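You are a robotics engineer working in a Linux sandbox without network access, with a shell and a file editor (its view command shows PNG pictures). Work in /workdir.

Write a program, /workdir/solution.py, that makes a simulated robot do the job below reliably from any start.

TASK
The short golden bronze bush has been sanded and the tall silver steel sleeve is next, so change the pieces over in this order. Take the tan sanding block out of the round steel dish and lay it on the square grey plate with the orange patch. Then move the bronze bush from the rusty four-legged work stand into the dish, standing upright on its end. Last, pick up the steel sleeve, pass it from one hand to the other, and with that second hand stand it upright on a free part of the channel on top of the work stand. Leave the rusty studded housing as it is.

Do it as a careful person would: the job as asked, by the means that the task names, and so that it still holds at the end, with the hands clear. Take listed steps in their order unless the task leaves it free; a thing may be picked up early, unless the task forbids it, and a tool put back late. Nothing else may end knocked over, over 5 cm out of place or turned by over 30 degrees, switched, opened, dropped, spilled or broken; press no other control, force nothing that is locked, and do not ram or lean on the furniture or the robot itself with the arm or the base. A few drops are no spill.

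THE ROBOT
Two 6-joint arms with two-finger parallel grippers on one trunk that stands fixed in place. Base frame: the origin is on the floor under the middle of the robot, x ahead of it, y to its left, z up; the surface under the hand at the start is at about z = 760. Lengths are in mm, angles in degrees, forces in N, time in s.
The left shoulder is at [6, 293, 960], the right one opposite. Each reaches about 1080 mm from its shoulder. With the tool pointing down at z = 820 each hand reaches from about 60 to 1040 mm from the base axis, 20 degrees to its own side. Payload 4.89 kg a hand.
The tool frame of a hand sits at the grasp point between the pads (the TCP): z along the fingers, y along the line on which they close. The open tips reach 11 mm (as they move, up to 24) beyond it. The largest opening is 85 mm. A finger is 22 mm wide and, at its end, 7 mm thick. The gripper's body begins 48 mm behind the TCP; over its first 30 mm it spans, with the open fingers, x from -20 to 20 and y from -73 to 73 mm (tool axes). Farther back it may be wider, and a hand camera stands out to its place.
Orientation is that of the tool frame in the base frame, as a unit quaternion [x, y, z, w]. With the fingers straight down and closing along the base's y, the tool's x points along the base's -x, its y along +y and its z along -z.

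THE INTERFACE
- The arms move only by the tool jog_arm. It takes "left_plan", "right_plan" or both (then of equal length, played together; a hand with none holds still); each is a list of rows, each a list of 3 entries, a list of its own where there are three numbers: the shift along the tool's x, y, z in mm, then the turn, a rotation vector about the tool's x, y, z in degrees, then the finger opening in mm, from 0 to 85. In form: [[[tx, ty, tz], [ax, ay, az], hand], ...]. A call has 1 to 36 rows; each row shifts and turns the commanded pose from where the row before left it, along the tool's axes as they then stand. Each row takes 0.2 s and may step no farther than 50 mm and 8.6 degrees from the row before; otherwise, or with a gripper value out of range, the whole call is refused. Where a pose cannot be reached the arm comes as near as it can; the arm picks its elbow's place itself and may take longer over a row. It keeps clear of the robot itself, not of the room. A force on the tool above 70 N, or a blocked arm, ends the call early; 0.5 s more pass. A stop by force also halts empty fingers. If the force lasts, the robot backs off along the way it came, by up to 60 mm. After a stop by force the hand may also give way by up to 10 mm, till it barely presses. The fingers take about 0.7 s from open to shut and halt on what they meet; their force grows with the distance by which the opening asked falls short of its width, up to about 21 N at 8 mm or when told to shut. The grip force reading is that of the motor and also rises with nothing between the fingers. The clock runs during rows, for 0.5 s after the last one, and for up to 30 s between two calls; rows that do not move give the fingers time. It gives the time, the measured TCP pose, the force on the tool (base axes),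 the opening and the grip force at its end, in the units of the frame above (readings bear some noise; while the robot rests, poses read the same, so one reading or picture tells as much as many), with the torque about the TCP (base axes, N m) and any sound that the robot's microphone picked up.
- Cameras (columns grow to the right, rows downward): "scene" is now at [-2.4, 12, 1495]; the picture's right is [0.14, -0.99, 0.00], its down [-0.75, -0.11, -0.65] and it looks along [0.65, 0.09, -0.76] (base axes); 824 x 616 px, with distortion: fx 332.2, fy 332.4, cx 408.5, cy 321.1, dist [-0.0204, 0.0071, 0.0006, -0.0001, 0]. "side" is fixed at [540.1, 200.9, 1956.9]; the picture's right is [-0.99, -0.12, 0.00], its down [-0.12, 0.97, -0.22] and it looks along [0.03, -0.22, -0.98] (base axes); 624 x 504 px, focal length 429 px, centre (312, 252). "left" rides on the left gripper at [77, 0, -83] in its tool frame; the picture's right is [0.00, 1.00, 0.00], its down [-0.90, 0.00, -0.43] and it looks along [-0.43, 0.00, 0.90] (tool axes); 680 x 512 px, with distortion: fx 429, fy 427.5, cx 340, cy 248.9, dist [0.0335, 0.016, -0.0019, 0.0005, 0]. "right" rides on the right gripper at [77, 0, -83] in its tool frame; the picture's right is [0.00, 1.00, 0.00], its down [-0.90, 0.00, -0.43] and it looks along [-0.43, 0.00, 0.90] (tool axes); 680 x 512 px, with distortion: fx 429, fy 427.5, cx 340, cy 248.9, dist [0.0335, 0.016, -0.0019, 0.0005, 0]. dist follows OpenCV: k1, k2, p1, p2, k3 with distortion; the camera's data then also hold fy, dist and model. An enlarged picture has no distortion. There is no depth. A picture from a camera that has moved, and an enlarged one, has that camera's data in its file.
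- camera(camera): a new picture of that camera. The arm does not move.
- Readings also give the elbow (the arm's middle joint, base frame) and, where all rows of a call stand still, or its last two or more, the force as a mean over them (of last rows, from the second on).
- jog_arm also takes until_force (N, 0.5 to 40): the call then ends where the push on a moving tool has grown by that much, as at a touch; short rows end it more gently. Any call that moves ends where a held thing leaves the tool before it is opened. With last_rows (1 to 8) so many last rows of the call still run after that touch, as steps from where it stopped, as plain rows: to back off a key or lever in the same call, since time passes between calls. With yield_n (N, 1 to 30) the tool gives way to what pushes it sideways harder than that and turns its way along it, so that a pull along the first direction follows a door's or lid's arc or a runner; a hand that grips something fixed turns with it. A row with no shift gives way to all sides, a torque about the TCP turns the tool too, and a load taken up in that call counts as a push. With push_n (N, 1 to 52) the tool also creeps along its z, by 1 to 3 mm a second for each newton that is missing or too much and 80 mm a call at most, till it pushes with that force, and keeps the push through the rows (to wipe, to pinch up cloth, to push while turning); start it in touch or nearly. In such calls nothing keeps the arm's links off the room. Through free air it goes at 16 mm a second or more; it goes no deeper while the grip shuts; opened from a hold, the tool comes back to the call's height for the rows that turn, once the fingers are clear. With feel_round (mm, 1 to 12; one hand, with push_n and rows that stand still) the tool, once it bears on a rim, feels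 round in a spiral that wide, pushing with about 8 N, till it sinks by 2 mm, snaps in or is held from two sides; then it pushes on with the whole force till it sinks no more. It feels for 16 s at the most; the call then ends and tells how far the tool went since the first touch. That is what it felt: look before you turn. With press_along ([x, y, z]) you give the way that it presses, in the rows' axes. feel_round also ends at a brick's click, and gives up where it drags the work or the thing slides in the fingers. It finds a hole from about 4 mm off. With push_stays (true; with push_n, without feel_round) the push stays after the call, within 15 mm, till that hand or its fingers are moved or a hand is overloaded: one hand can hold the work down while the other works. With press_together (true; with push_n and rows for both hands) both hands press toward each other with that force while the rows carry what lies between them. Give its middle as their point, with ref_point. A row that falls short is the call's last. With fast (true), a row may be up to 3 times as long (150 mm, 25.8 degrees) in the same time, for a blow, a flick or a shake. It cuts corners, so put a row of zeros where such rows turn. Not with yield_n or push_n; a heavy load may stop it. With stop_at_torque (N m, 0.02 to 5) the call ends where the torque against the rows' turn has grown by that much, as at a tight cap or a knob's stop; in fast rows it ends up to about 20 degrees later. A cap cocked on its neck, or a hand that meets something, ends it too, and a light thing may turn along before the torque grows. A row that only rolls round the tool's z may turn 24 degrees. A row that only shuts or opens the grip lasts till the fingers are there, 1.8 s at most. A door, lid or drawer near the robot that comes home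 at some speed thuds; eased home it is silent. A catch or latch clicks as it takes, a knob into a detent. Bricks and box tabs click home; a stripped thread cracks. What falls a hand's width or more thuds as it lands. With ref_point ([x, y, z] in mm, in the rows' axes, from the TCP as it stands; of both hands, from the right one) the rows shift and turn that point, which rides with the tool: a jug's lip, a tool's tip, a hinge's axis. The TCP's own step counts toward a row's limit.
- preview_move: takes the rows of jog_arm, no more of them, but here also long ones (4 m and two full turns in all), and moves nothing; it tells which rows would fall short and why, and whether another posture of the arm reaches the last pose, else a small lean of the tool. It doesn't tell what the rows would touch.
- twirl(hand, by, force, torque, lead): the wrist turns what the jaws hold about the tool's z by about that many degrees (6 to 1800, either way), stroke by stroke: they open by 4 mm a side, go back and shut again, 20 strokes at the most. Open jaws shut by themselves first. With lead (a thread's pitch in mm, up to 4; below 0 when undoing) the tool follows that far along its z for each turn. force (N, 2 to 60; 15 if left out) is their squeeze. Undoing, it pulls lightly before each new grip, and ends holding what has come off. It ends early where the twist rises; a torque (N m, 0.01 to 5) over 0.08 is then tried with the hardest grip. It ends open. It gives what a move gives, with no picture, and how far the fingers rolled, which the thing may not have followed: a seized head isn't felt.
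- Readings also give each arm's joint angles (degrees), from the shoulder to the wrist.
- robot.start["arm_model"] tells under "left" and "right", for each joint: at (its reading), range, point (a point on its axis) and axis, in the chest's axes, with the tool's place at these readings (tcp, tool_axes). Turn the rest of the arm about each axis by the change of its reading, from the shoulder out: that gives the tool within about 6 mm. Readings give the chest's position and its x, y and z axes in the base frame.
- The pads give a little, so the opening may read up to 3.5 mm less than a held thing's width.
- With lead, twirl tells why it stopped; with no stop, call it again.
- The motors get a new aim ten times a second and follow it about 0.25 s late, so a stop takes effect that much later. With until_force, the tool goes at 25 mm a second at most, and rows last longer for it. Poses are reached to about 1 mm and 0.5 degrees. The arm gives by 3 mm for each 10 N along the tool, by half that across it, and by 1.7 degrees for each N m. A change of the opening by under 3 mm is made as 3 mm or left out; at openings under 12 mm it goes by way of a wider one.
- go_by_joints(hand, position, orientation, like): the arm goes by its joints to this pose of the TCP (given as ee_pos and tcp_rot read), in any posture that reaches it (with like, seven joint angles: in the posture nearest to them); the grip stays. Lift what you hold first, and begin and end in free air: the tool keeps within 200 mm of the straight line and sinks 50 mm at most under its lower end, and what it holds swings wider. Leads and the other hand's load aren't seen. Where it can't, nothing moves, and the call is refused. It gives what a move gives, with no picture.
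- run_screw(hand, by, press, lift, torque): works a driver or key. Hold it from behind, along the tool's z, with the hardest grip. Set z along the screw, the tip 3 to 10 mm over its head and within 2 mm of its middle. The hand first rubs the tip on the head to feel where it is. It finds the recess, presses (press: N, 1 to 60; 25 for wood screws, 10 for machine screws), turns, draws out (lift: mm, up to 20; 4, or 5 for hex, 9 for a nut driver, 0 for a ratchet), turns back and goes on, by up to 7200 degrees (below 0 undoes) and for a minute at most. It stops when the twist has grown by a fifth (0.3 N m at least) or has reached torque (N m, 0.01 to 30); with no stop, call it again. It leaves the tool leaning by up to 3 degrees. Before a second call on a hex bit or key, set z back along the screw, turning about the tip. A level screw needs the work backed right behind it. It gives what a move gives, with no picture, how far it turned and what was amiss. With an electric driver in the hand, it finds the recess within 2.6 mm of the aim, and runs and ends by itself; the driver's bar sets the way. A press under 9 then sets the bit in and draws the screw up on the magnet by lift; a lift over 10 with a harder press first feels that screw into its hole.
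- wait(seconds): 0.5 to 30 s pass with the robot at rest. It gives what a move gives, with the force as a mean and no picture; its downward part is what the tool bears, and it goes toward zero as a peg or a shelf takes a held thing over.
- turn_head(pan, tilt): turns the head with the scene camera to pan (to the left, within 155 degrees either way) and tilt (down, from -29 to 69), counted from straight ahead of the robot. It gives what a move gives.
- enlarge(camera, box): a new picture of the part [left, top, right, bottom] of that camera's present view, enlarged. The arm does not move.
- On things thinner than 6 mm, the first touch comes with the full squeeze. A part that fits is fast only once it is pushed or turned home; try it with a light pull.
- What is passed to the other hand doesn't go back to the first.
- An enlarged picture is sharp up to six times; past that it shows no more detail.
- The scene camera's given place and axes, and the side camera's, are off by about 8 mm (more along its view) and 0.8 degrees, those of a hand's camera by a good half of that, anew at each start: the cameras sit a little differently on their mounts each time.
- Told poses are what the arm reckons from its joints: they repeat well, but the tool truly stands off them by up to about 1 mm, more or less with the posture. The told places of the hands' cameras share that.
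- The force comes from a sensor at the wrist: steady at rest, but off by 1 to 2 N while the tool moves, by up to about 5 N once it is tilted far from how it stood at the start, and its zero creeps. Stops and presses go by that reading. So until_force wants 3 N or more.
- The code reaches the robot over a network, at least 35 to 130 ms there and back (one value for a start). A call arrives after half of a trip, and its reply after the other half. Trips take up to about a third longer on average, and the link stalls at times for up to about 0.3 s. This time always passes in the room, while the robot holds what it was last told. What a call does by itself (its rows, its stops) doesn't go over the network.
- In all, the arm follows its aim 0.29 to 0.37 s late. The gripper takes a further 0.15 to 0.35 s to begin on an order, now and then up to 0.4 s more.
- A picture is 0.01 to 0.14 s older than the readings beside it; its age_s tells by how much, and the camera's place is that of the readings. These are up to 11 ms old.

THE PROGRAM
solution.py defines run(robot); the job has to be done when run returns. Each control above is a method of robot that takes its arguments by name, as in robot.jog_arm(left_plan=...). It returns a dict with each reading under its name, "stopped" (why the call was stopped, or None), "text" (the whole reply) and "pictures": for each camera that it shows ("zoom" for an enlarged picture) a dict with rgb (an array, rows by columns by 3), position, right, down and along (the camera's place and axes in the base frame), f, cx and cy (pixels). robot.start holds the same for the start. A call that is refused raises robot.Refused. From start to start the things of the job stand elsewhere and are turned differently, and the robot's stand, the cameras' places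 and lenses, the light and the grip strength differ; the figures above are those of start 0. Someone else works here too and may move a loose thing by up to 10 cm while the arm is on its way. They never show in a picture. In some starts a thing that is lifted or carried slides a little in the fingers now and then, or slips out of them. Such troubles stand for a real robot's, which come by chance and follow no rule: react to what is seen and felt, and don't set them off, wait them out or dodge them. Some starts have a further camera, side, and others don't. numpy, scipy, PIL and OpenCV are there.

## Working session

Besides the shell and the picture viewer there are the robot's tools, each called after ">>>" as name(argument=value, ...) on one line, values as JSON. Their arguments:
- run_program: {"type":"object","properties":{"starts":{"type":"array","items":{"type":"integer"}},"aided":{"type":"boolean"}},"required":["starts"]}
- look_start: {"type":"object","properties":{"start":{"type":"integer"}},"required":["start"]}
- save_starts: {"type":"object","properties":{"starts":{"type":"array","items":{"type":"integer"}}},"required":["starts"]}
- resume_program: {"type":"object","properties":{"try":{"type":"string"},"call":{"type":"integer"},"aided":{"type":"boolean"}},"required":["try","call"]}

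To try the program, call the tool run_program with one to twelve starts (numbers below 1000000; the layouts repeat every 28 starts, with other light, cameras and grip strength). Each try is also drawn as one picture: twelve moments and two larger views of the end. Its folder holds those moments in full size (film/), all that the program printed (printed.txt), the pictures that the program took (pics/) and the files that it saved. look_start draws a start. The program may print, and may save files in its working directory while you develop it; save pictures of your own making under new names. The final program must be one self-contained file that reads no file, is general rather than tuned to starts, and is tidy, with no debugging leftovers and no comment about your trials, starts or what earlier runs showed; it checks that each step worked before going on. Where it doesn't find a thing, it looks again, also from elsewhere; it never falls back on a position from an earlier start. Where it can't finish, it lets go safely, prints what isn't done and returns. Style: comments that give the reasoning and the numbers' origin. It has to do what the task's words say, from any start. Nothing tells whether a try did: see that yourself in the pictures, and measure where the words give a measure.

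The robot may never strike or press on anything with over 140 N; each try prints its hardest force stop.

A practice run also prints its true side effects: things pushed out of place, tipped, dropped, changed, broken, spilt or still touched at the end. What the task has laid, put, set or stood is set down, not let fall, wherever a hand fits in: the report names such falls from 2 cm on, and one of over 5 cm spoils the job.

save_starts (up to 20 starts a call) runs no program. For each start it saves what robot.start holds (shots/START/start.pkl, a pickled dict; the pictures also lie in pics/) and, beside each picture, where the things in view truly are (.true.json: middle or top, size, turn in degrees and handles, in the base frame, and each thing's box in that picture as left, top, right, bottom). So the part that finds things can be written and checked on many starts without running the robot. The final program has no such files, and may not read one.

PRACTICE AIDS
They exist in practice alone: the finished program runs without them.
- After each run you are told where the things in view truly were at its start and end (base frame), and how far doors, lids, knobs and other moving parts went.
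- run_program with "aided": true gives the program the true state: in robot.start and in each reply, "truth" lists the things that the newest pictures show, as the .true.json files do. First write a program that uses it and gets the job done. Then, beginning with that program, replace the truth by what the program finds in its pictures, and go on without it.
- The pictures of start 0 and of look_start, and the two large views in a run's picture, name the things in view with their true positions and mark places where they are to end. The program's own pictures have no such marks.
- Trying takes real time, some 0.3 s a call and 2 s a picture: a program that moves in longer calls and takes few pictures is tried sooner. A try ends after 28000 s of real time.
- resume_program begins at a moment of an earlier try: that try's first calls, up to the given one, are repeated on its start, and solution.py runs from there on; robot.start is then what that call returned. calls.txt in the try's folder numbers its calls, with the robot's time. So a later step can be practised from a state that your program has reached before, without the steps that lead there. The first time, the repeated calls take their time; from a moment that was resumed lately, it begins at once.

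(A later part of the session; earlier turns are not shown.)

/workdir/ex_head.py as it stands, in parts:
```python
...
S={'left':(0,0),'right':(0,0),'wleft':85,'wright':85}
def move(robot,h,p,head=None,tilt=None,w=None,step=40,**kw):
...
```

View /tmp/a.png

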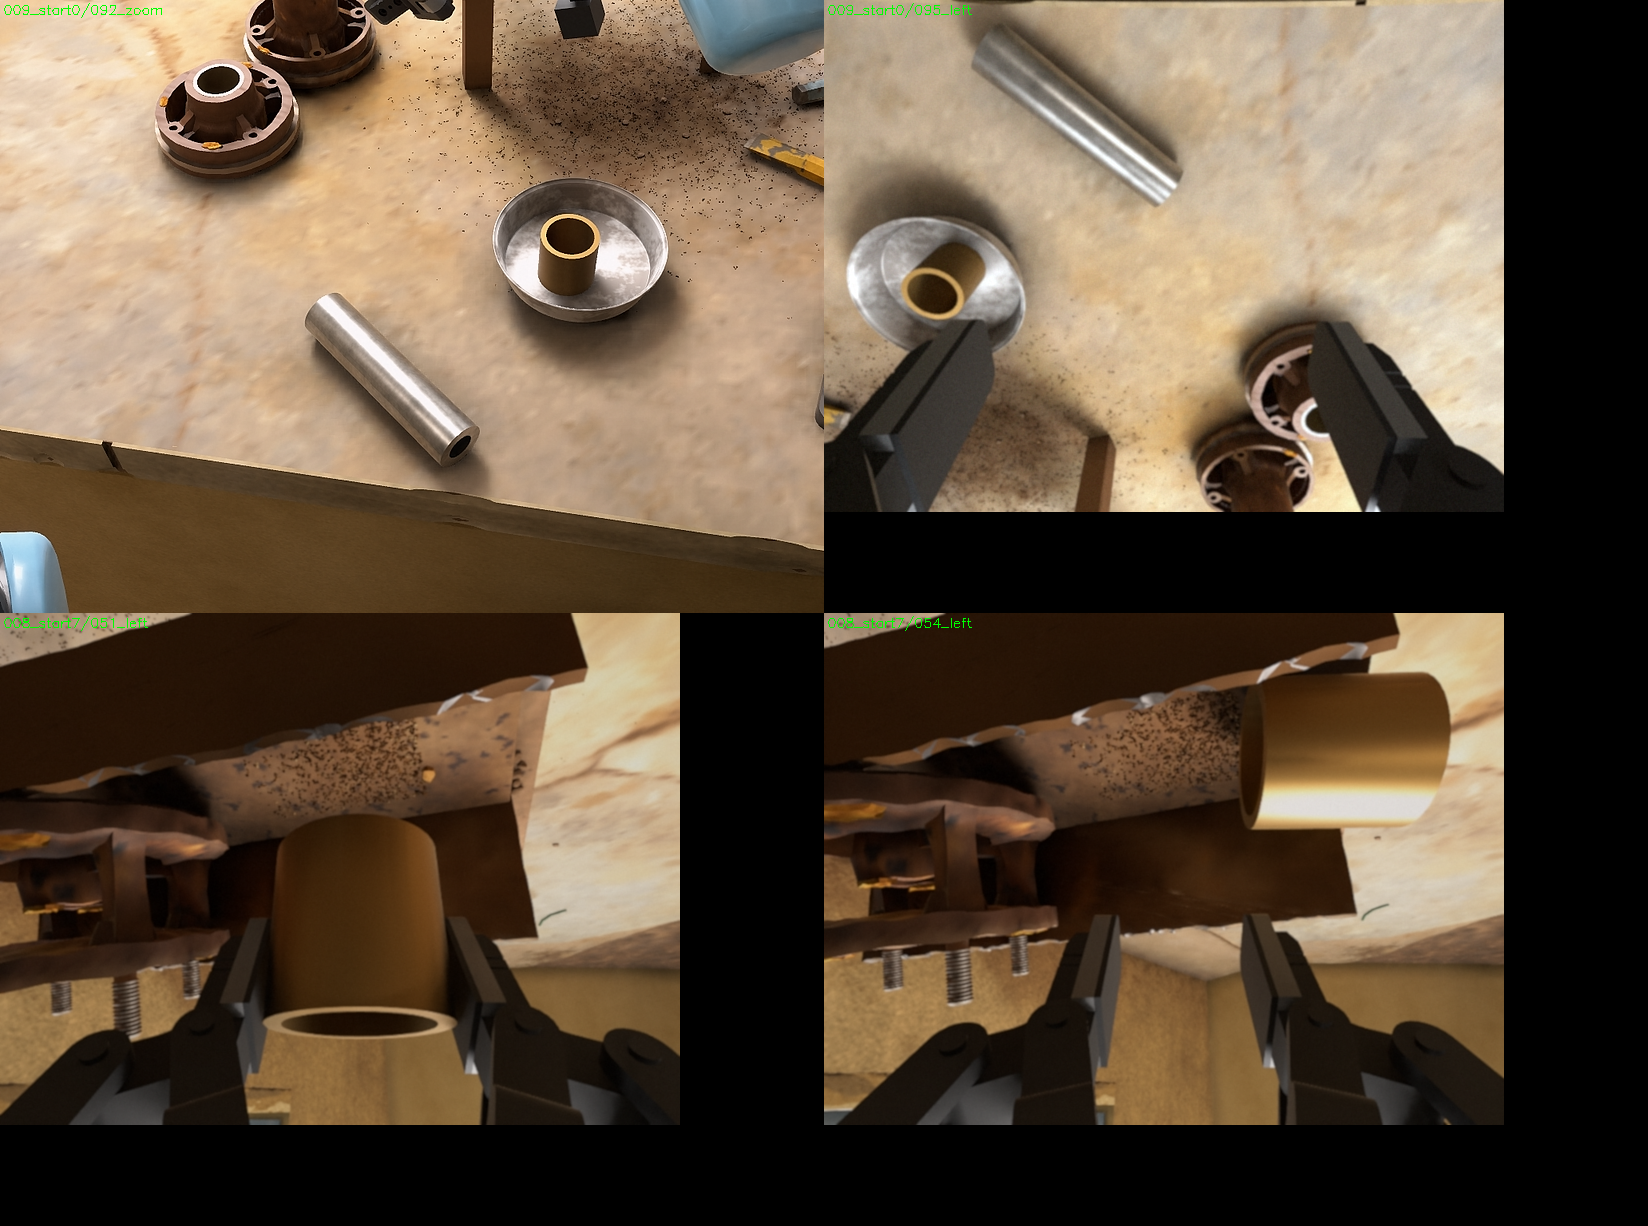

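View /tmp/b.png

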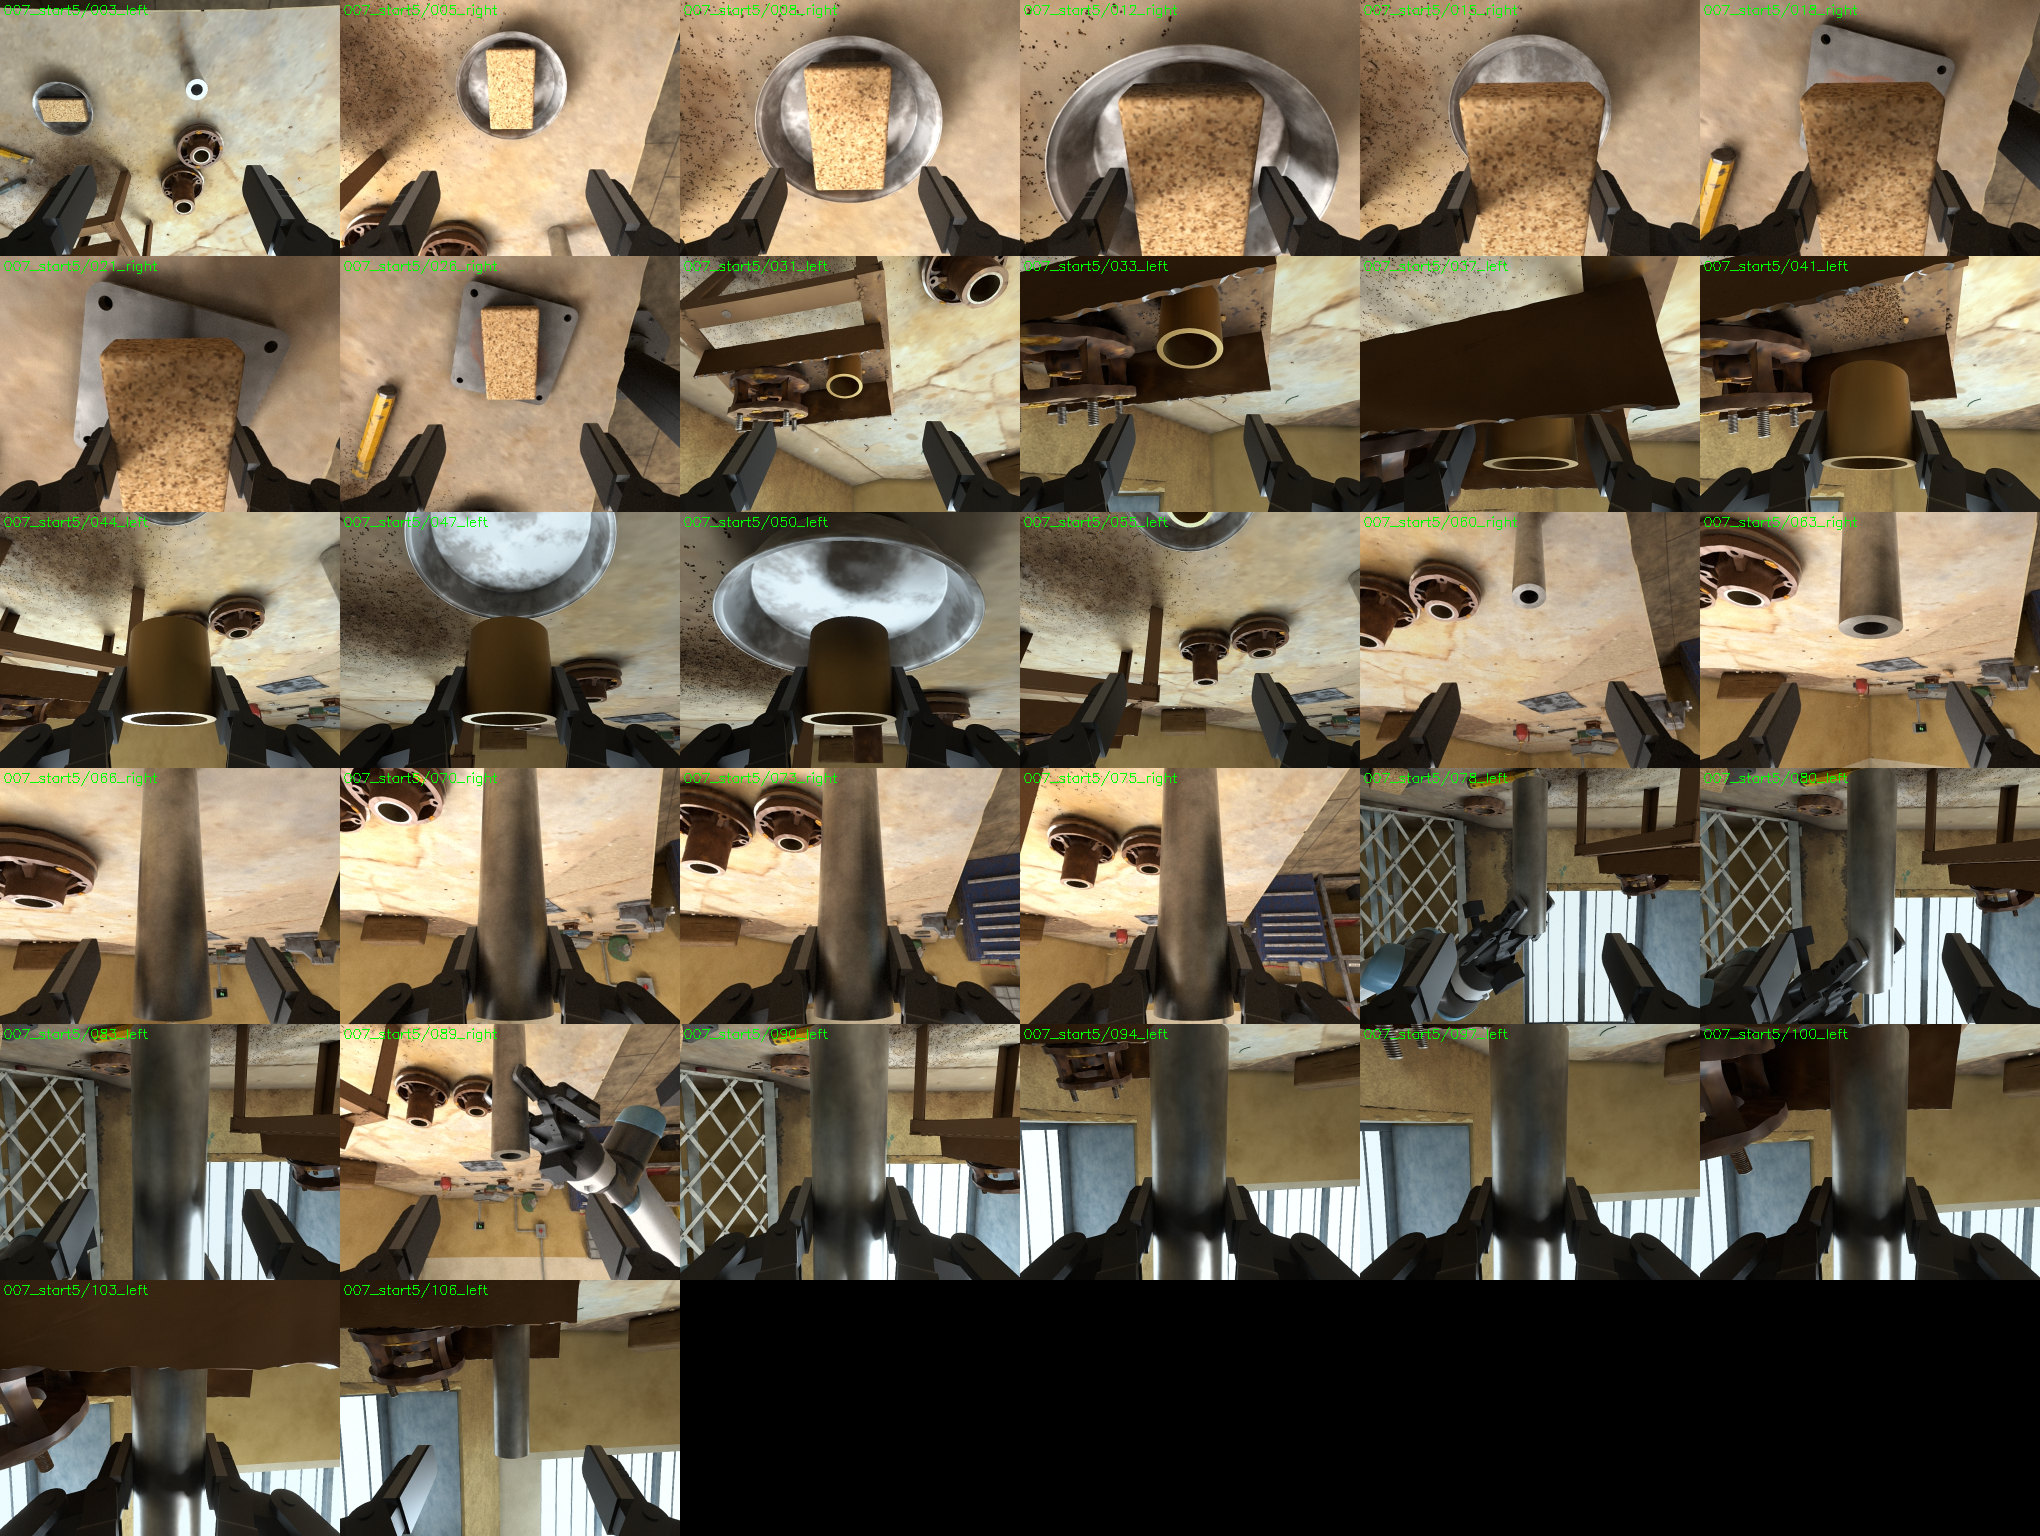

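```bash
cd /workdir; df -h . | tail -1; cat ex_head.py > solution.py; cat >> solution.py <<'E'
def run(robot):
    S['r']=robot.start
    robot.turn_head(pan=0,tilt=45)
    move(robot,'left',[450,420,1230])
    for p,hd,t in [([640,-130,1180],-30,-20),([560,-170,1180],30,-20),([620,-210,1180],90,-20)]:
        move(robot,'right',p,hd,t); robot.camera(camera='right')
    move(robot,'right',[400,-280,1230],0,0)
    robot.camera(camera='scene')
    r=robot.enlarge(camera='scene',box=[206,154,618,462])
    c=[t['centre'] for t in r['truth'] if t['name']=='bronze bush'][0]
    for p,hd,t in [([660,240,1180],30,-20),([580,280,1180],-30,-20),([660,320,1180],-90,-20)]:
        move(robot,'left',p,hd,t); robot.camera(camera='left')
    for d,hd,t in [([-130,10,190],0,15),([-100,-30,170],0,20),([-85,30,160],0,20)]:
        move(robot,'left',np.array(c)+d,hd,t); robot.camera(camera='left')
E
```

```text
/dev/vda        252G  1.8G   80G   3% /
```

>>> run_program(starts=[0,3,8,11,23], aided=true)

```text
start 0: the program ran to its end; ended at 28 s after 23 calls; force stops 0; side effects: none; picture: runs/010_start0/film.png
truly, at the start (base frame, mm): sanding block middle [580.0, 0.0, 793.0], turned -90.0 degrees; motor base plate middle [506.0, -276.0, 767.0], turned -103.0 degrees; bronze bush middle [933.0, 107.0, 990.0], turned -90.0 degrees; nut dish top [580.0, 0.0, 774.0], turned -90.0 degrees; shaft sleeve middle [464.0, 401.0, 845.0], turned 177.0 degrees; work stand channel top [951.0, 40.0, 965.0], turned -75.0 degrees
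truly, at the end (base frame, mm): sanding block middle [580.0, 0.0, 793.0], turned -90.0 degrees; motor base plate middle [506.0, -276.0, 767.0], turned -103.0 degrees; bronze bush middle [933.0, 107.0, 990.0], turned -90.0 degrees; nut dish top [580.0, 0.0, 774.0], turned -90.0 degrees; shaft sleeve middle [464.0, 401.0, 845.0], turned 177.0 degrees; work stand channel top [951.0, 40.0, 965.0], turned -75.0 degrees; scale flake middle [906.0, 132.0, 967.0], turned -70.0 degrees; scale flake middle [948.0, 138.0, 967.0], turned 20.0 degrees; studded suction housing middle [972.0, 3.0, 1022.0], turned -87.0 degrees; steel work stand middle [970.0, 42.0, 892.0], turned -75.0 degrees; tall bearing housing middle [844.0, 314.0, 819.0], turned -65.0 degrees; lattice gate middle [577.0, -686.0, 1183.0], turned to 0.0 degrees (shut 32.0, open -35.0)
truly, parts that move: lattice gate turns from 32 (shut) to -35 (open) degrees: 0 at the start, 0 to 0 on the way, 0 at the end
3.5 left [ 450  420 1230] [450.2, 420.5, 1230.7] w 85.1 0.0 F [0.6, -0.2, 0.2] [0.02, 0.08, 0.0]  
5.5 right [ 640 -130 1180] [639.3, -129.7, 1179.9] w 85.1 0.1 F [0.0, 0.6, 0.6] [-0.09, -0.02, 0.02]  
8.2 right [ 560 -170 1180] [560.9, -170.2, 1180.4] w 85.1 0.1 F [0.5, 0.1, -0.1] [0.0, 0.03, -0.01]  
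10.8 right [ 620 -210 1180] [619.9, -210.1, 1180.0] w 85.1 0.0 F [-0.9, -0.2, -1.0] [0.01, -0.17, 0.06]  
14.3 right [ 400 -280 1230] [399.8, -280.5, 1229.2] w 85.1 0.1 F [0.2, -0.2, -0.2] [0.07, 0.05, 0.0]  
16.8 left [ 660  240 1180] [660.2, 239.5, 1180.1] w 85.1 0.0 F [-0.2, -0.4, 0.4] [0.03, -0.03, -0.02]  
19.4 left [ 580  280 1180] [580.7, 280.3, 1178.8] w 85.1 0.1 F [0.5, -1.2, 1.2] [0.14, 0.03, -0.05]  
22.0 left [ 660  320 1180] [660.3, 320.2, 1180.8] w 85.1 0.1 F [-0.2, -1.2, 0.6] [0.11, -0.03, -0.01]  
25.5 left [ 803.  117. 1180.] [803.3, 117.2, 1180.4] w 85.1 0.1 F [-1.0, -0.1, -0.5] [0.0, -0.17, 0.02]  
26.7 left [ 833.   77. 1160.] [832.4, 77.8, 1159.9] w 85.1 0.0 F [-0.3, -0.5, -0.8] [0.08, -0.09, 0.06]  
27.9 left [ 848.  137. 1150.] [847.9, 137.2, 1150.0] w 85.1 0.1 F [-0.9, 0.0, -0.6] [0.02, -0.18, 0.04]

start 3: the program ran to its end; ended at 29 s after 23 calls; force stops 0; side effects: none; picture: runs/010_start3/film.png
truly, at the start (base frame, mm): sanding block middle [630.0, 0.0, 793.0], turned -90.0 degrees; motor base plate middle [507.0, -355.0, 767.0], turned -169.0 degrees; bronze bush middle [983.0, 107.0, 990.0], turned -90.0 degrees; nut dish top [630.0, 0.0, 774.0], turned -90.0 degrees; shaft sleeve middle [445.0, 135.0, 845.0], turned -20.0 degrees
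truly, at the end (base frame, mm): sanding block middle [630.0, 0.0, 793.0], turned -90.0 degrees; motor base plate middle [507.0, -355.0, 767.0], turned -169.0 degrees; bronze bush middle [983.0, 107.0, 990.0], turned -90.0 degrees; nut dish top [630.0, 0.0, 774.0], turned -90.0 degrees; shaft sleeve middle [445.0, 135.0, 845.0], turned -20.0 degrees; work stand channel top [1001.0, 40.0, 965.0], turned -75.0 degrees; scale flake middle [956.0, 132.0, 967.0], turned -70.0 degrees; scale flake middle [998.0, 137.0, 967.0], turned 20.0 degrees; studded suction housing middle [1022.0, 3.0, 1022.0], turned -87.0 degrees; steel work stand middle [1020.0, 42.0, 892.0], turned -75.0 degrees; tall bearing housing middle [894.0, 313.0, 819.0], turned -65.0 degrees
3.6 left [ 450  420 1230] [449.9, 420.2, 1230.3] w 85.1 0.1 F [0.0, -0.5, 0.2] [0.09, -0.04, 0.0]  
5.3 right [ 640 -130 1180] [640.2, -129.8, 1180.3] w 85.1 0.1 F [0.1, -0.4, 1.5] [0.03, -0.06, 0.02]  
8.0 right [ 560 -170 1180] [560.1, -170.5, 1179.5] w 85.1 0.0 F [0.5, 1.0, 1.1] [-0.08, 0.01, 0.09]  
10.5 right [ 620 -210 1180] [619.3, -210.3, 1180.1] w 85.1 0.1 F [-0.2, 1.5, 0.4] [-0.19, -0.03, 0.02]  
13.9 right [ 400 -280 1230] [400.5, -280.6, 1229.0] w 85.1 0.2 F [0.3, 0.8, 0.5] [-0.1, 0.06, -0.01]  
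17.3 left [ 660  240 1180] [660.8, 239.8, 1179.6] w 85.1 0.0 F [-0.8, -0.6, 0.8] [0.03, -0.16, 0.02]  
20.8 left [ 580  280 1180] [579.3, 279.8, 1180.8] w 85.1 0.1 F [0.0, -0.3, 0.8] [-0.03, -0.08, -0.04]  
23.4 left [ 660  320 1180] [659.9, 320.4, 1179.7] w 85.1 0.0 F [-0.2, 0.1, -0.3] [-0.03, -0.06, -0.07]  
26.9 left [ 853.  117. 1180.] [853.6, 116.7, 1180.4] w 85.1 0.1 F [-0.2, 0.0, -0.4] [0.05, -0.02, -0.03]  
28.1 left [ 883.   77. 1160.] [883.0, 77.8, 1159.8] w 85.1 0.0 F [0.0, 0.1, -0.4] [0.02, 0.01, -0.02]  
29.2 left [ 898.  137. 1150.] [897.8, 136.4, 1150.2] w 85.1 0.2 F [-0.5, -0.3, -0.5] [0.13, -0.09, 0.0]

start 8: the program ran to its end; ended at 29 s after 23 calls; force stops 0; side effects: none; picture: runs/010_start8/film.png
truly, at the start (base frame, mm): sanding block middle [580.0, 50.0, 793.0], turned -90.0 degrees; motor base plate middle [432.0, -148.0, 767.0], turned 165.0 degrees; bronze bush middle [933.0, 157.0, 990.0], turned -90.0 degrees; nut dish top [580.0, 50.0, 774.0], turned -90.0 degrees; shaft sleeve middle [468.0, 45.0, 845.0], turned -83.0 degrees; lattice gate middle [576.0, -636.0, 1183.0], turned to 0.0 degrees (shut 32.0, open -35.0)
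truly, at the end (base frame, mm): sanding block middle [580.0, 50.0, 793.0], turned -90.0 degrees; motor base plate middle [432.0, -148.0, 767.0], turned 165.0 degrees; bronze bush middle [933.0, 157.0, 990.0], turned -90.0 degrees; nut dish top [580.0, 50.0, 774.0], turned -90.0 degrees; shaft sleeve middle [468.0, 45.0, 845.0], turned -83.0 degrees; work stand channel top [951.0, 90.0, 965.0], turned -75.0 degrees; scale flake middle [948.0, 188.0, 967.0], turned 20.0 degrees; studded suction housing middle [973.0, 53.0, 1022.0], turned -87.0 degrees; steel work stand middle [970.0, 92.0, 892.0], turned -75.0 degrees; tall bearing housing middle [844.0, 363.0, 819.0], turned -65.0 degrees; lattice gate middle [576.0, -636.0, 1183.0], turned to 0.0 degrees (shut 32.0, open -35.0); slatted gate leaf middle [464.0, -691.0, 1186.0], turned to 0.0 degrees (shut 0.0, open 170.0); rust flake middle [781.0, 22.0, 761.0], turned -23.0 degrees; rust flake middle [737.0, 5.0, 761.0], turned -48.0 degrees
truly, parts that move: lattice gate turns from 32 (shut) to -35 (open) degrees: 0 at the start, 0 to 0 on the way, 0 at the end; slatted gate leaf turns from 0 (shut) to 170 (open) degrees: 0 at the start, 0 to 0 on the way, 0 at the end
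3.5 left [ 450  420 1230] [449.4, 419.8, 1230.1] w 85.0 0.1 F [0.2, -0.3, -0.2] [0.06, 0.03, 0.0]  
5.3 right [ 640 -130 1180] [639.7, -129.9, 1179.6] w 85.0 0.2 F [0.1, -0.2, 0.0] [0.05, 0.01, -0.03]  
8.1 right [ 560 -170 1180] [560.0, -170.4, 1180.9] w 85.0 0.1 F [0.6, 0.0, 0.5] [0.04, 0.05, -0.05]  
10.8 right [ 620 -210 1180] [620.3, -209.7, 1179.8] w 85.0 0.0 F [-0.5, -0.4, 0.5] [0.1, -0.09, -0.02]  
14.3 right [ 400 -280 1230] [399.8, -280.1, 1228.3] w 85.0 0.1 F [-0.2, -0.1, -0.1] [0.03, -0.03, -0.04]  
17.2 left [ 660  240 1180] [659.8, 239.7, 1180.0] w 85.0 0.0 F [0.1, -0.5, 0.1] [0.07, 0.08, -0.06]  
19.9 left [ 580  280 1180] [580.1, 280.5, 1179.7] w 85.0 0.1 F [-0.1, 0.0, 0.4] [0.02, -0.01, -0.02]  
22.7 left [ 660  320 1180] [660.3, 320.0, 1179.8] w 85.0 0.0 F [-0.1, 0.4, 0.1] [-0.06, -0.06, 0.01]  
26.2 left [ 803.  167. 1180.] [802.8, 166.8, 1180.6] w 85.0 0.1 F [0.2, 0.0, 0.0] [-0.02, 0.01, 0.03]  
27.6 left [ 833.  127. 1160.] [833.2, 127.2, 1160.5] w 85.0 0.0 F [0.7, 0.1, -0.3] [-0.04, 0.05, 0.06]  
28.9 left [ 848.  187. 1150.] [847.6, 186.8, 1150.0] w 85.0 0.0 F [0.6, -0.2, -0.3] [0.01, 0.02, 0.07]

start 11: the program ran to its end; ended at 28 s after 23 calls; force stops 0; side effects: none; picture: runs/010_start11/film.png
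truly, at the start (base frame, mm): sanding block middle [530.0, 100.0, 793.0], turned -90.0 degrees; motor base plate middle [434.0, -333.0, 767.0], turned 86.0 degrees; bronze bush middle [883.0, 207.0, 990.0], turned -90.0 degrees; nut dish top [530.0, 100.0, 774.0], turned -90.0 degrees; shaft sleeve middle [484.0, 263.0, 845.0], turned 75.0 degrees; lattice gate middle [526.0, -586.0, 1183.0], turned to 0.0 degrees (shut 32.0, open -35.0)
truly, at the end (base frame, mm): sanding block middle [530.0, 100.0, 793.0], turned -90.0 degrees; motor base plate middle [434.0, -333.0, 767.0], turned 86.0 degrees; bronze bush middle [883.0, 207.0, 990.0], turned -90.0 degrees; nut dish top [530.0, 100.0, 774.0], turned -90.0 degrees; shaft sleeve middle [484.0, 263.0, 845.0], turned 75.0 degrees; work stand channel top [901.0, 140.0, 965.0], turned -75.0 degrees; scale flake middle [898.0, 238.0, 967.0], turned 20.0 degrees; studded suction housing middle [923.0, 103.0, 1022.0], turned -87.0 degrees; steel work stand middle [920.0, 142.0, 892.0], turned -75.0 degrees; lattice gate middle [526.0, -586.0, 1183.0], turned to 0.0 degrees (shut 32.0, open -35.0); slatted gate leaf middle [414.0, -641.0, 1186.0], turned to 0.0 degrees (shut 0.0, open 170.0); tall bearing housing middle [794.0, 413.0, 819.0], turned -65.0 degrees; rust flake middle [687.0, 55.0, 761.0], turned -48.0 degrees
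truly, parts that move: lattice gate turns from 32 (shut) to -35 (open) degrees: 0 at the start, 0 to 0 on the way, 0 at the end; slatted gate leaf turns from 0 (shut) to 170 (open) degrees: 0 at the start, 0 to 0 on the way, 0 at the end
3.6 left [ 450  420 1230] [449.9, 420.8, 1229.7] w 85.2 0.1 F [0.4, 0.3, 0.1] [-0.03, 0.04, -0.01]  
5.5 right [ 640 -130 1180] [639.4, -130.0, 1180.1] w 85.2 0.1 F [-0.3, -0.2, 0.6] [0.04, -0.03, -0.01]  
8.2 right [ 560 -170 1180] [560.5, -170.1, 1179.6] w 85.2 0.0 F [0.2, -0.6, 0.2] [0.11, 0.05, -0.03]  
10.9 right [ 620 -210 1180] [619.9, -210.1, 1180.5] w 85.2 0.1 F [-0.6, -0.3, -0.5] [-0.01, -0.08, -0.01]  
14.3 right [ 400 -280 1230] [400.5, -279.9, 1229.8] w 85.2 0.1 F [0.2, -0.1, -0.2] [0.02, 0.03, -0.01]  
16.9 left [ 660  240 1180] [659.9, 239.5, 1179.9] w 85.2 0.2 F [0.3, -0.2, -0.1] [0.08, 0.03, 0.02]  
19.5 left [ 580  280 1180] [580.4, 280.5, 1179.2] w 85.2 0.0 F [-0.3, 0.9, 0.2] [-0.12, -0.07, 0.01]  
22.1 left [ 660  320 1180] [659.8, 320.0, 1180.5] w 85.2 0.1 F [-1.0, 0.6, 0.8] [-0.17, -0.17, -0.11]  
25.6 left [ 753.  217. 1180.] [752.7, 217.4, 1180.3] w 85.2 0.0 F [-0.4, -0.3, -0.4] [0.04, -0.08, 0.02]  
26.9 left [ 783.  177. 1160.] [783.5, 176.9, 1160.0] w 85.2 0.1 F [0.1, 0.2, -0.2] [-0.02, 0.02, -0.01]  
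28.2 left [ 798.  237. 1150.] [797.5, 236.3, 1149.9] w 85.2 0.1 F [-0.2, -1.0, -0.8] [0.13, -0.09, 0.05]

start 23: the program ran to its end; ended at 28 s after 23 calls; force stops 0; side effects: none; picture: runs/010_start23/film.png
truly, at the start (base frame, mm): sanding block middle [580.0, 0.0, 793.0], turned -90.0 degrees; motor base plate middle [424.0, -187.0, 767.0], turned 11.0 degrees; bronze bush middle [933.0, 107.0, 990.0], turned -90.0 degrees; nut dish top [580.0, 0.0, 774.0], turned -90.0 degrees; shaft sleeve middle [725.0, 11.0, 845.0], turned 10.0 degrees; work stand channel top [951.0, 40.0, 965.0], turned -75.0 degrees
truly, at the end (base frame, mm): sanding block middle [580.0, 0.0, 793.0], turned -90.0 degrees; motor base plate middle [424.0, -187.0, 767.0], turned 11.0 degrees; bronze bush middle [933.0, 107.0, 990.0], turned -90.0 degrees; nut dish top [580.0, 0.0, 774.0], turned -90.0 degrees; shaft sleeve middle [725.0, 11.0, 845.0], turned 10.0 degrees; work stand channel top [951.0, 40.0, 965.0], turned -75.0 degrees; scale flake middle [948.0, 138.0, 967.0], turned 20.0 degrees; studded suction housing middle [972.0, 3.0, 1022.0], turned -87.0 degrees; steel work stand middle [970.0, 42.0, 892.0], turned -75.0 degrees; tall bearing housing middle [844.0, 313.0, 819.0], turned -65.0 degrees; lattice gate middle [576.0, -686.0, 1183.0], turned to 0.0 degrees (shut 32.0, open -35.0)
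truly, parts that move: lattice gate turns from 32 (shut) to -35 (open) degrees: 0 at the start, 0 to 0 on the way, 0 at the end
3.6 left [ 450  420 1230] [450.0, 420.0, 1230.3] w 85.1 0.1 F [-0.1, -0.3, -0.2] [0.05, -0.01, 0.02]  
5.5 right [ 640 -130 1180] [639.8, -129.2, 1180.3] w 85.1 0.0 F [1.1, 0.1, -0.1] [0.01, 0.13, 0.04]  
8.2 right [ 560 -170 1180] [559.6, -170.1, 1180.1] w 85.1 0.1 F [1.3, 0.2, -0.7] [-0.04, 0.2, -0.03]  
10.9 right [ 620 -210 1180] [620.2, -210.6, 1180.5] w 85.1 0.1 F [0.4, -0.1, -0.1] [-0.03, 0.05, -0.01]  
14.3 right [ 400 -280 1230] [400.6, -279.5, 1229.3] w 85.1 0.0 F [1.0, 0.4, 0.1] [-0.04, 0.17, 0.0]  
16.9 left [ 660  240 1180] [660.1, 239.6, 1180.3] w 85.1 0.0 F [0.5, 0.1, 0.6] [-0.06, 0.04, 0.0]  
19.6 left [ 580  280 1180] [579.9, 280.3, 1179.7] w 85.1 0.0 F [-0.4, -1.0, -0.5] [0.13, -0.06, -0.04]  
22.2 left [ 660  320 1180] [659.9, 320.2, 1180.1] w 85.1 0.0 F [-0.7, -1.0, -1.7] [0.2, -0.1, -0.05]  
25.6 left [ 803.  117. 1180.] [804.0, 117.5, 1179.2] w 85.1 0.0 F [0.6, 0.6, -1.1] [-0.06, 0.04, -0.01]  
26.9 left [ 833.   77. 1160.] [832.5, 76.7, 1160.3] w 85.1 0.0 F [0.1, 0.2, -0.5] [0.0, 0.01, 0.01]  
28.1 left [ 848.  137. 1150.] [847.4, 136.9, 1150.1] w 85.1 0.0 F [-0.2, -0.1, -0.7] [0.03, -0.03, 0.02]
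```

```bash
cd /workdir && ls && ls runs && cat geo.py && cat ba.py && cat plan0.py
```

```text
aid1_body.py
ba.py
ex_head.py
geo.py
kin.py
mm.py
mont.py
pics
plan0.py
runs
shots
solution.py
src
start0
tab.py
x25.npy
003_start0
004_start25
005_start25
006_start0
007_start1
007_start10
007_start2
007_start5
007_start6
007_start7
008_start7
009_start0
010_start0
010_start11
010_start23
010_start3
010_start8
import json,numpy as np,cv2
np.set_printoptions(precision=1,suppress=True,linewidth=160)
def load(f):
    f=f.replace('.png','')
    c=json.load(open(f+'.json'))
    for k in('position','right','down','along'):c[k]=np.array(c[k])
    c['rgb']=np.ascontiguousarray(cv2.imread(f+'.png')[:,:,::-1]);return c
def K(c):return np.array([[c['f'],0,c['cx']],[0,c.get('fy',c['f']),c['cy']],[0,0,1]])
def ray(c,uv):
    n=cv2.undistortPoints(np.array(uv,float).reshape(-1,1,2),K(c),np.array(c.get('dist',[0]*5),float)).reshape(-1,2)
    d=n[:,:1]*c['right']+n[:,1:]*c['down']+c['along'];return d/np.linalg.norm(d,axis=1)[:,None]
def tri(obs):
    A=np.zeros((3,3));b=np.zeros(3)
    for c,uv in obs:
        d=ray(c,uv)[0];M=np.eye(3)-np.outer(d,d);A+=M;b+=M@c['position']
    return np.linalg.solve(A,b)
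def onz(c,uv,z):
    d=ray(c,uv);return c['position']+d*((z-c['position'][2])/d[:,2])[:,None]
from geo import *
import glob,itertools,time
from scipy.spatial.transform import Rotation as Rot
from scipy.optimize import least_squares
def axes(c):return np.array([c['right'],c['down'],c['along']]).T
def corrected(c,x):
    A=axes(c);B=A@Rot.from_rotvec(x[3:],degrees=True).as_matrix()
    return dict(c,position=c['position']+A@x[:3],right=B[:,0],down=B[:,1],along=B[:,2])
def proj(c,P):
    q=(np.atleast_2d(P)-c['position'])@axes(c)
    return cv2.projectPoints(q,np.zeros(3),np.zeros(3),K(c),np.array(c.get('dist',[0]*5),float))[0].reshape(-1,2)
def calib(pics):
    sift=cv2.SIFT_create(2500,contrastThreshold=0.015)
    F=[sift.detectAndCompute(cv2.cvtColor(c['rgb'],cv2.COLOR_RGB2GRAY),None) for c in pics]
    M=[]
    for i,j in itertools.combinations(range(len(pics)),2):
        m=[a for a,b in cv2.BFMatcher().knnMatch(F[i][1],F[j][1],k=2) if a.distance<0.7*b.distance]
        if not m: continue
        a=np.array([F[i][0][k.queryIdx].pt for k in m]);b=np.array([F[j][0][k.trainIdx].pt for k in m])
        ok=(np.linalg.norm(onz(pics[i],a,760)-onz(pics[j],b,760),axis=1)<25)&(np.linalg.norm(a-b,axis=1)>5)
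        M.append((i,j,a[ok],b[ok]))
    def res(x):
        C=[corrected(c,x[:6]) for c in pics]
        return np.concatenate([(onz(C[i],a,x[6])-onz(C[j],b,x[6]))[:,:2].ravel() for i,j,a,b in M if len(a)])
    x=np.r_[np.zeros(6),760]
    for sc in(3,1,.5): x=least_squares(res,x,loss='cauchy',f_scale=sc).x
    r=np.abs(res(x));print('n',len(r)//2,'med',np.median(r),'x',np.round(x,2).tolist())
    return x
if __name__=='__main__':
    fs=sorted(glob.glob('runs/005_start25/pics/*_left.png'));print(fs)
    pics=[load(f) for f in fs]
    t=time.time();x=calib(pics[:7]);print(time.time()-t);calib(pics[1:4]);calib(pics[4:8]);np.save('x25.npy',x)
import numpy as np,pickle
np.set_printoptions(precision=1,suppress=True,linewidth=160)
def unit(v): return v/np.linalg.norm(v,axis=-1,keepdims=True)
def tool_axes(heading,tilt):
    h,t=np.broadcast_arrays(np.radians(heading),np.radians(tilt))
    z=np.stack([np.sin(t)*np.cos(h),np.sin(t)*np.sin(h),-np.cos(t)],-1)
    y=np.stack([-np.sin(h),np.cos(h),0*h],-1)
    return np.stack([np.cross(y,z),y,z],-1)
def tip_reach(w): return 11+np.sqrt(57.15**2-(w/2-4.7)**2)-42.9
def gripper_balls(w):
    h,tip=w/2,tip_reach(w);B=[]
    for s in(-1,1):
        for x in(-7,7):
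            B+=[(x,s*(h+3.5),tip-dz,4) for dz in(4,13,22,31)]
        B+=[(x,s*(h+8),tip-dz,7) for x in(-3,3) for dz in(20,33)]
        B+=[(x,s*y,z,11) for x in(-3,3) for y,z in((h+11,tip-44),(h+21,tip-53),((h+81)/2,(tip-140)/2),(60,-87))]
        B+=[(x,s*y,z,10) for x in(-10,10) for y,z in((h/2+12,-58),(12,-72),(35,-80))]
    B+=[(0,0,-68,20),(0,0,-105,38),(0,0,-135,40),(0,0,-165,42),(0,0,-200,44),(0,0,-242,52),(77,0,-90,26),(48,0,-112,16)]
    return np.array(B,float)
def arm(side,P):
    P=np.atleast_2d(P);R=tool_axes(P[:,3],P[:,4]);z=R[:,:,2]
    base=np.array([60,420*side,960.]);s=-133.3*side
    W=P[:,:3]-242*z;d=W-base
    phi=np.arctan2(d[:,1],d[:,0])-np.arcsin(s/np.hypot(d[:,0],d[:,1]))
    a=np.stack([np.cos(phi),np.sin(phi),0*phi],-1);n=np.cross([0,0,1],a)
    w=unit(np.cross(z,n));K=W-99.7*w-s*n-base
    L=np.linalg.norm(K,axis=1)
    bend=np.degrees(np.arccos(np.clip((L**2-425**2-392.2**2)/(2*425*392.2),-1,1)))
    j6=np.degrees(np.arccos((z*n).sum(1)))
    j7=np.degrees(np.arctan2(-(w*R[:,:,1]).sum(1),-(w*R[:,:,0]).sum(1)))*side
    return -side*np.degrees(phi),bend,j6,j7,817.2-L
def balls(P,w):
    B=gripper_balls(w);R=tool_axes(P[3],P[4]);return P[:3]+B[:,:3]@R.T,B[:,3]
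def grip(pt,h,t,fw):return np.r_[np.array(pt)-fw*tool_axes(h,t)[:,2],h,t]
def cyl(c,r,z1):
    def f(p):
        a=np.hypot(p[:,0]-c[0],p[:,1]-c[1])-r;b=p[:,2]-z1
        return np.hypot(np.maximum(a,0),np.maximum(b,0))+np.minimum(np.maximum(a,b),0)
    return f
def box(u0,u1,z1):
    def f(p):
        a=np.abs(p[:,0]-(u0+u1)/2)-(u1-u0)/2;b=p[:,2]-z1
        return np.hypot(np.maximum(a,0),np.maximum(b,0))+np.minimum(np.maximum(a,b),0)
    return f
if __name__=='__main__':
    print(arm(1,[820,75,1100,15,45]),'22.3 70.5 115.4 28.7');print(arm(-1,[580,0,950,0,0]),'27.4 85.2 90 27.3')
    obs=dict(h=cyl((15,-41),58,1052),s=cyl((22,-40),45,1075),n=box(-55,-44,1009),f=box(55,72,1024),fl=box(-118,152,966))
    print('bush')
    for t in(25,30,35,40,45):
        o=[]
        for h in(0,-10,-20,-30,-40,-50,-60,-70):
            P=grip((0,69.4,1001),h,t,8);c,r=balls(P,66)
            cl={k:(f(c)-r).min() for k,f in obs.items()};k=min(cl,key=cl.get)
            reach=arm(1,np.r_[grip((983,107,1001+55),h+15,t,8)])[4][0]
            o.append(f'{h}:{k}{cl[k]:.0f}/{reach:.0f}')
        print(t,*o)
    print('handover')
    for t1,h1,t2,h2 in[(45,143,65,92),(45,143,70,92),(45,143,60,92),(35,143,70,92),(45,143,80,95),(20,143,75,92),(60,140,70,95)]:
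        o=[]
        for dh in(90,105,120,135,150,180):
            a,ra=balls(grip((0,0,h1),0,t1,6),40);m=99
            for w in(40,70,85):
                b,rb=balls(grip((0,0,h2),dh,t2,6),w)
                a2,_=balls(grip((0,0,h1),0,t1,6),125-w if w!=70 else 40)
                for aa in(a,a2) if w==40 else (a,): m=min(m,(np.linalg.norm(aa[:,None]-b,axis=2)-ra[:,None]-rb).min())
            o.append(f'{dh}:{m:.0f}')
        print(t1,h1,t2,h2,*o)
```

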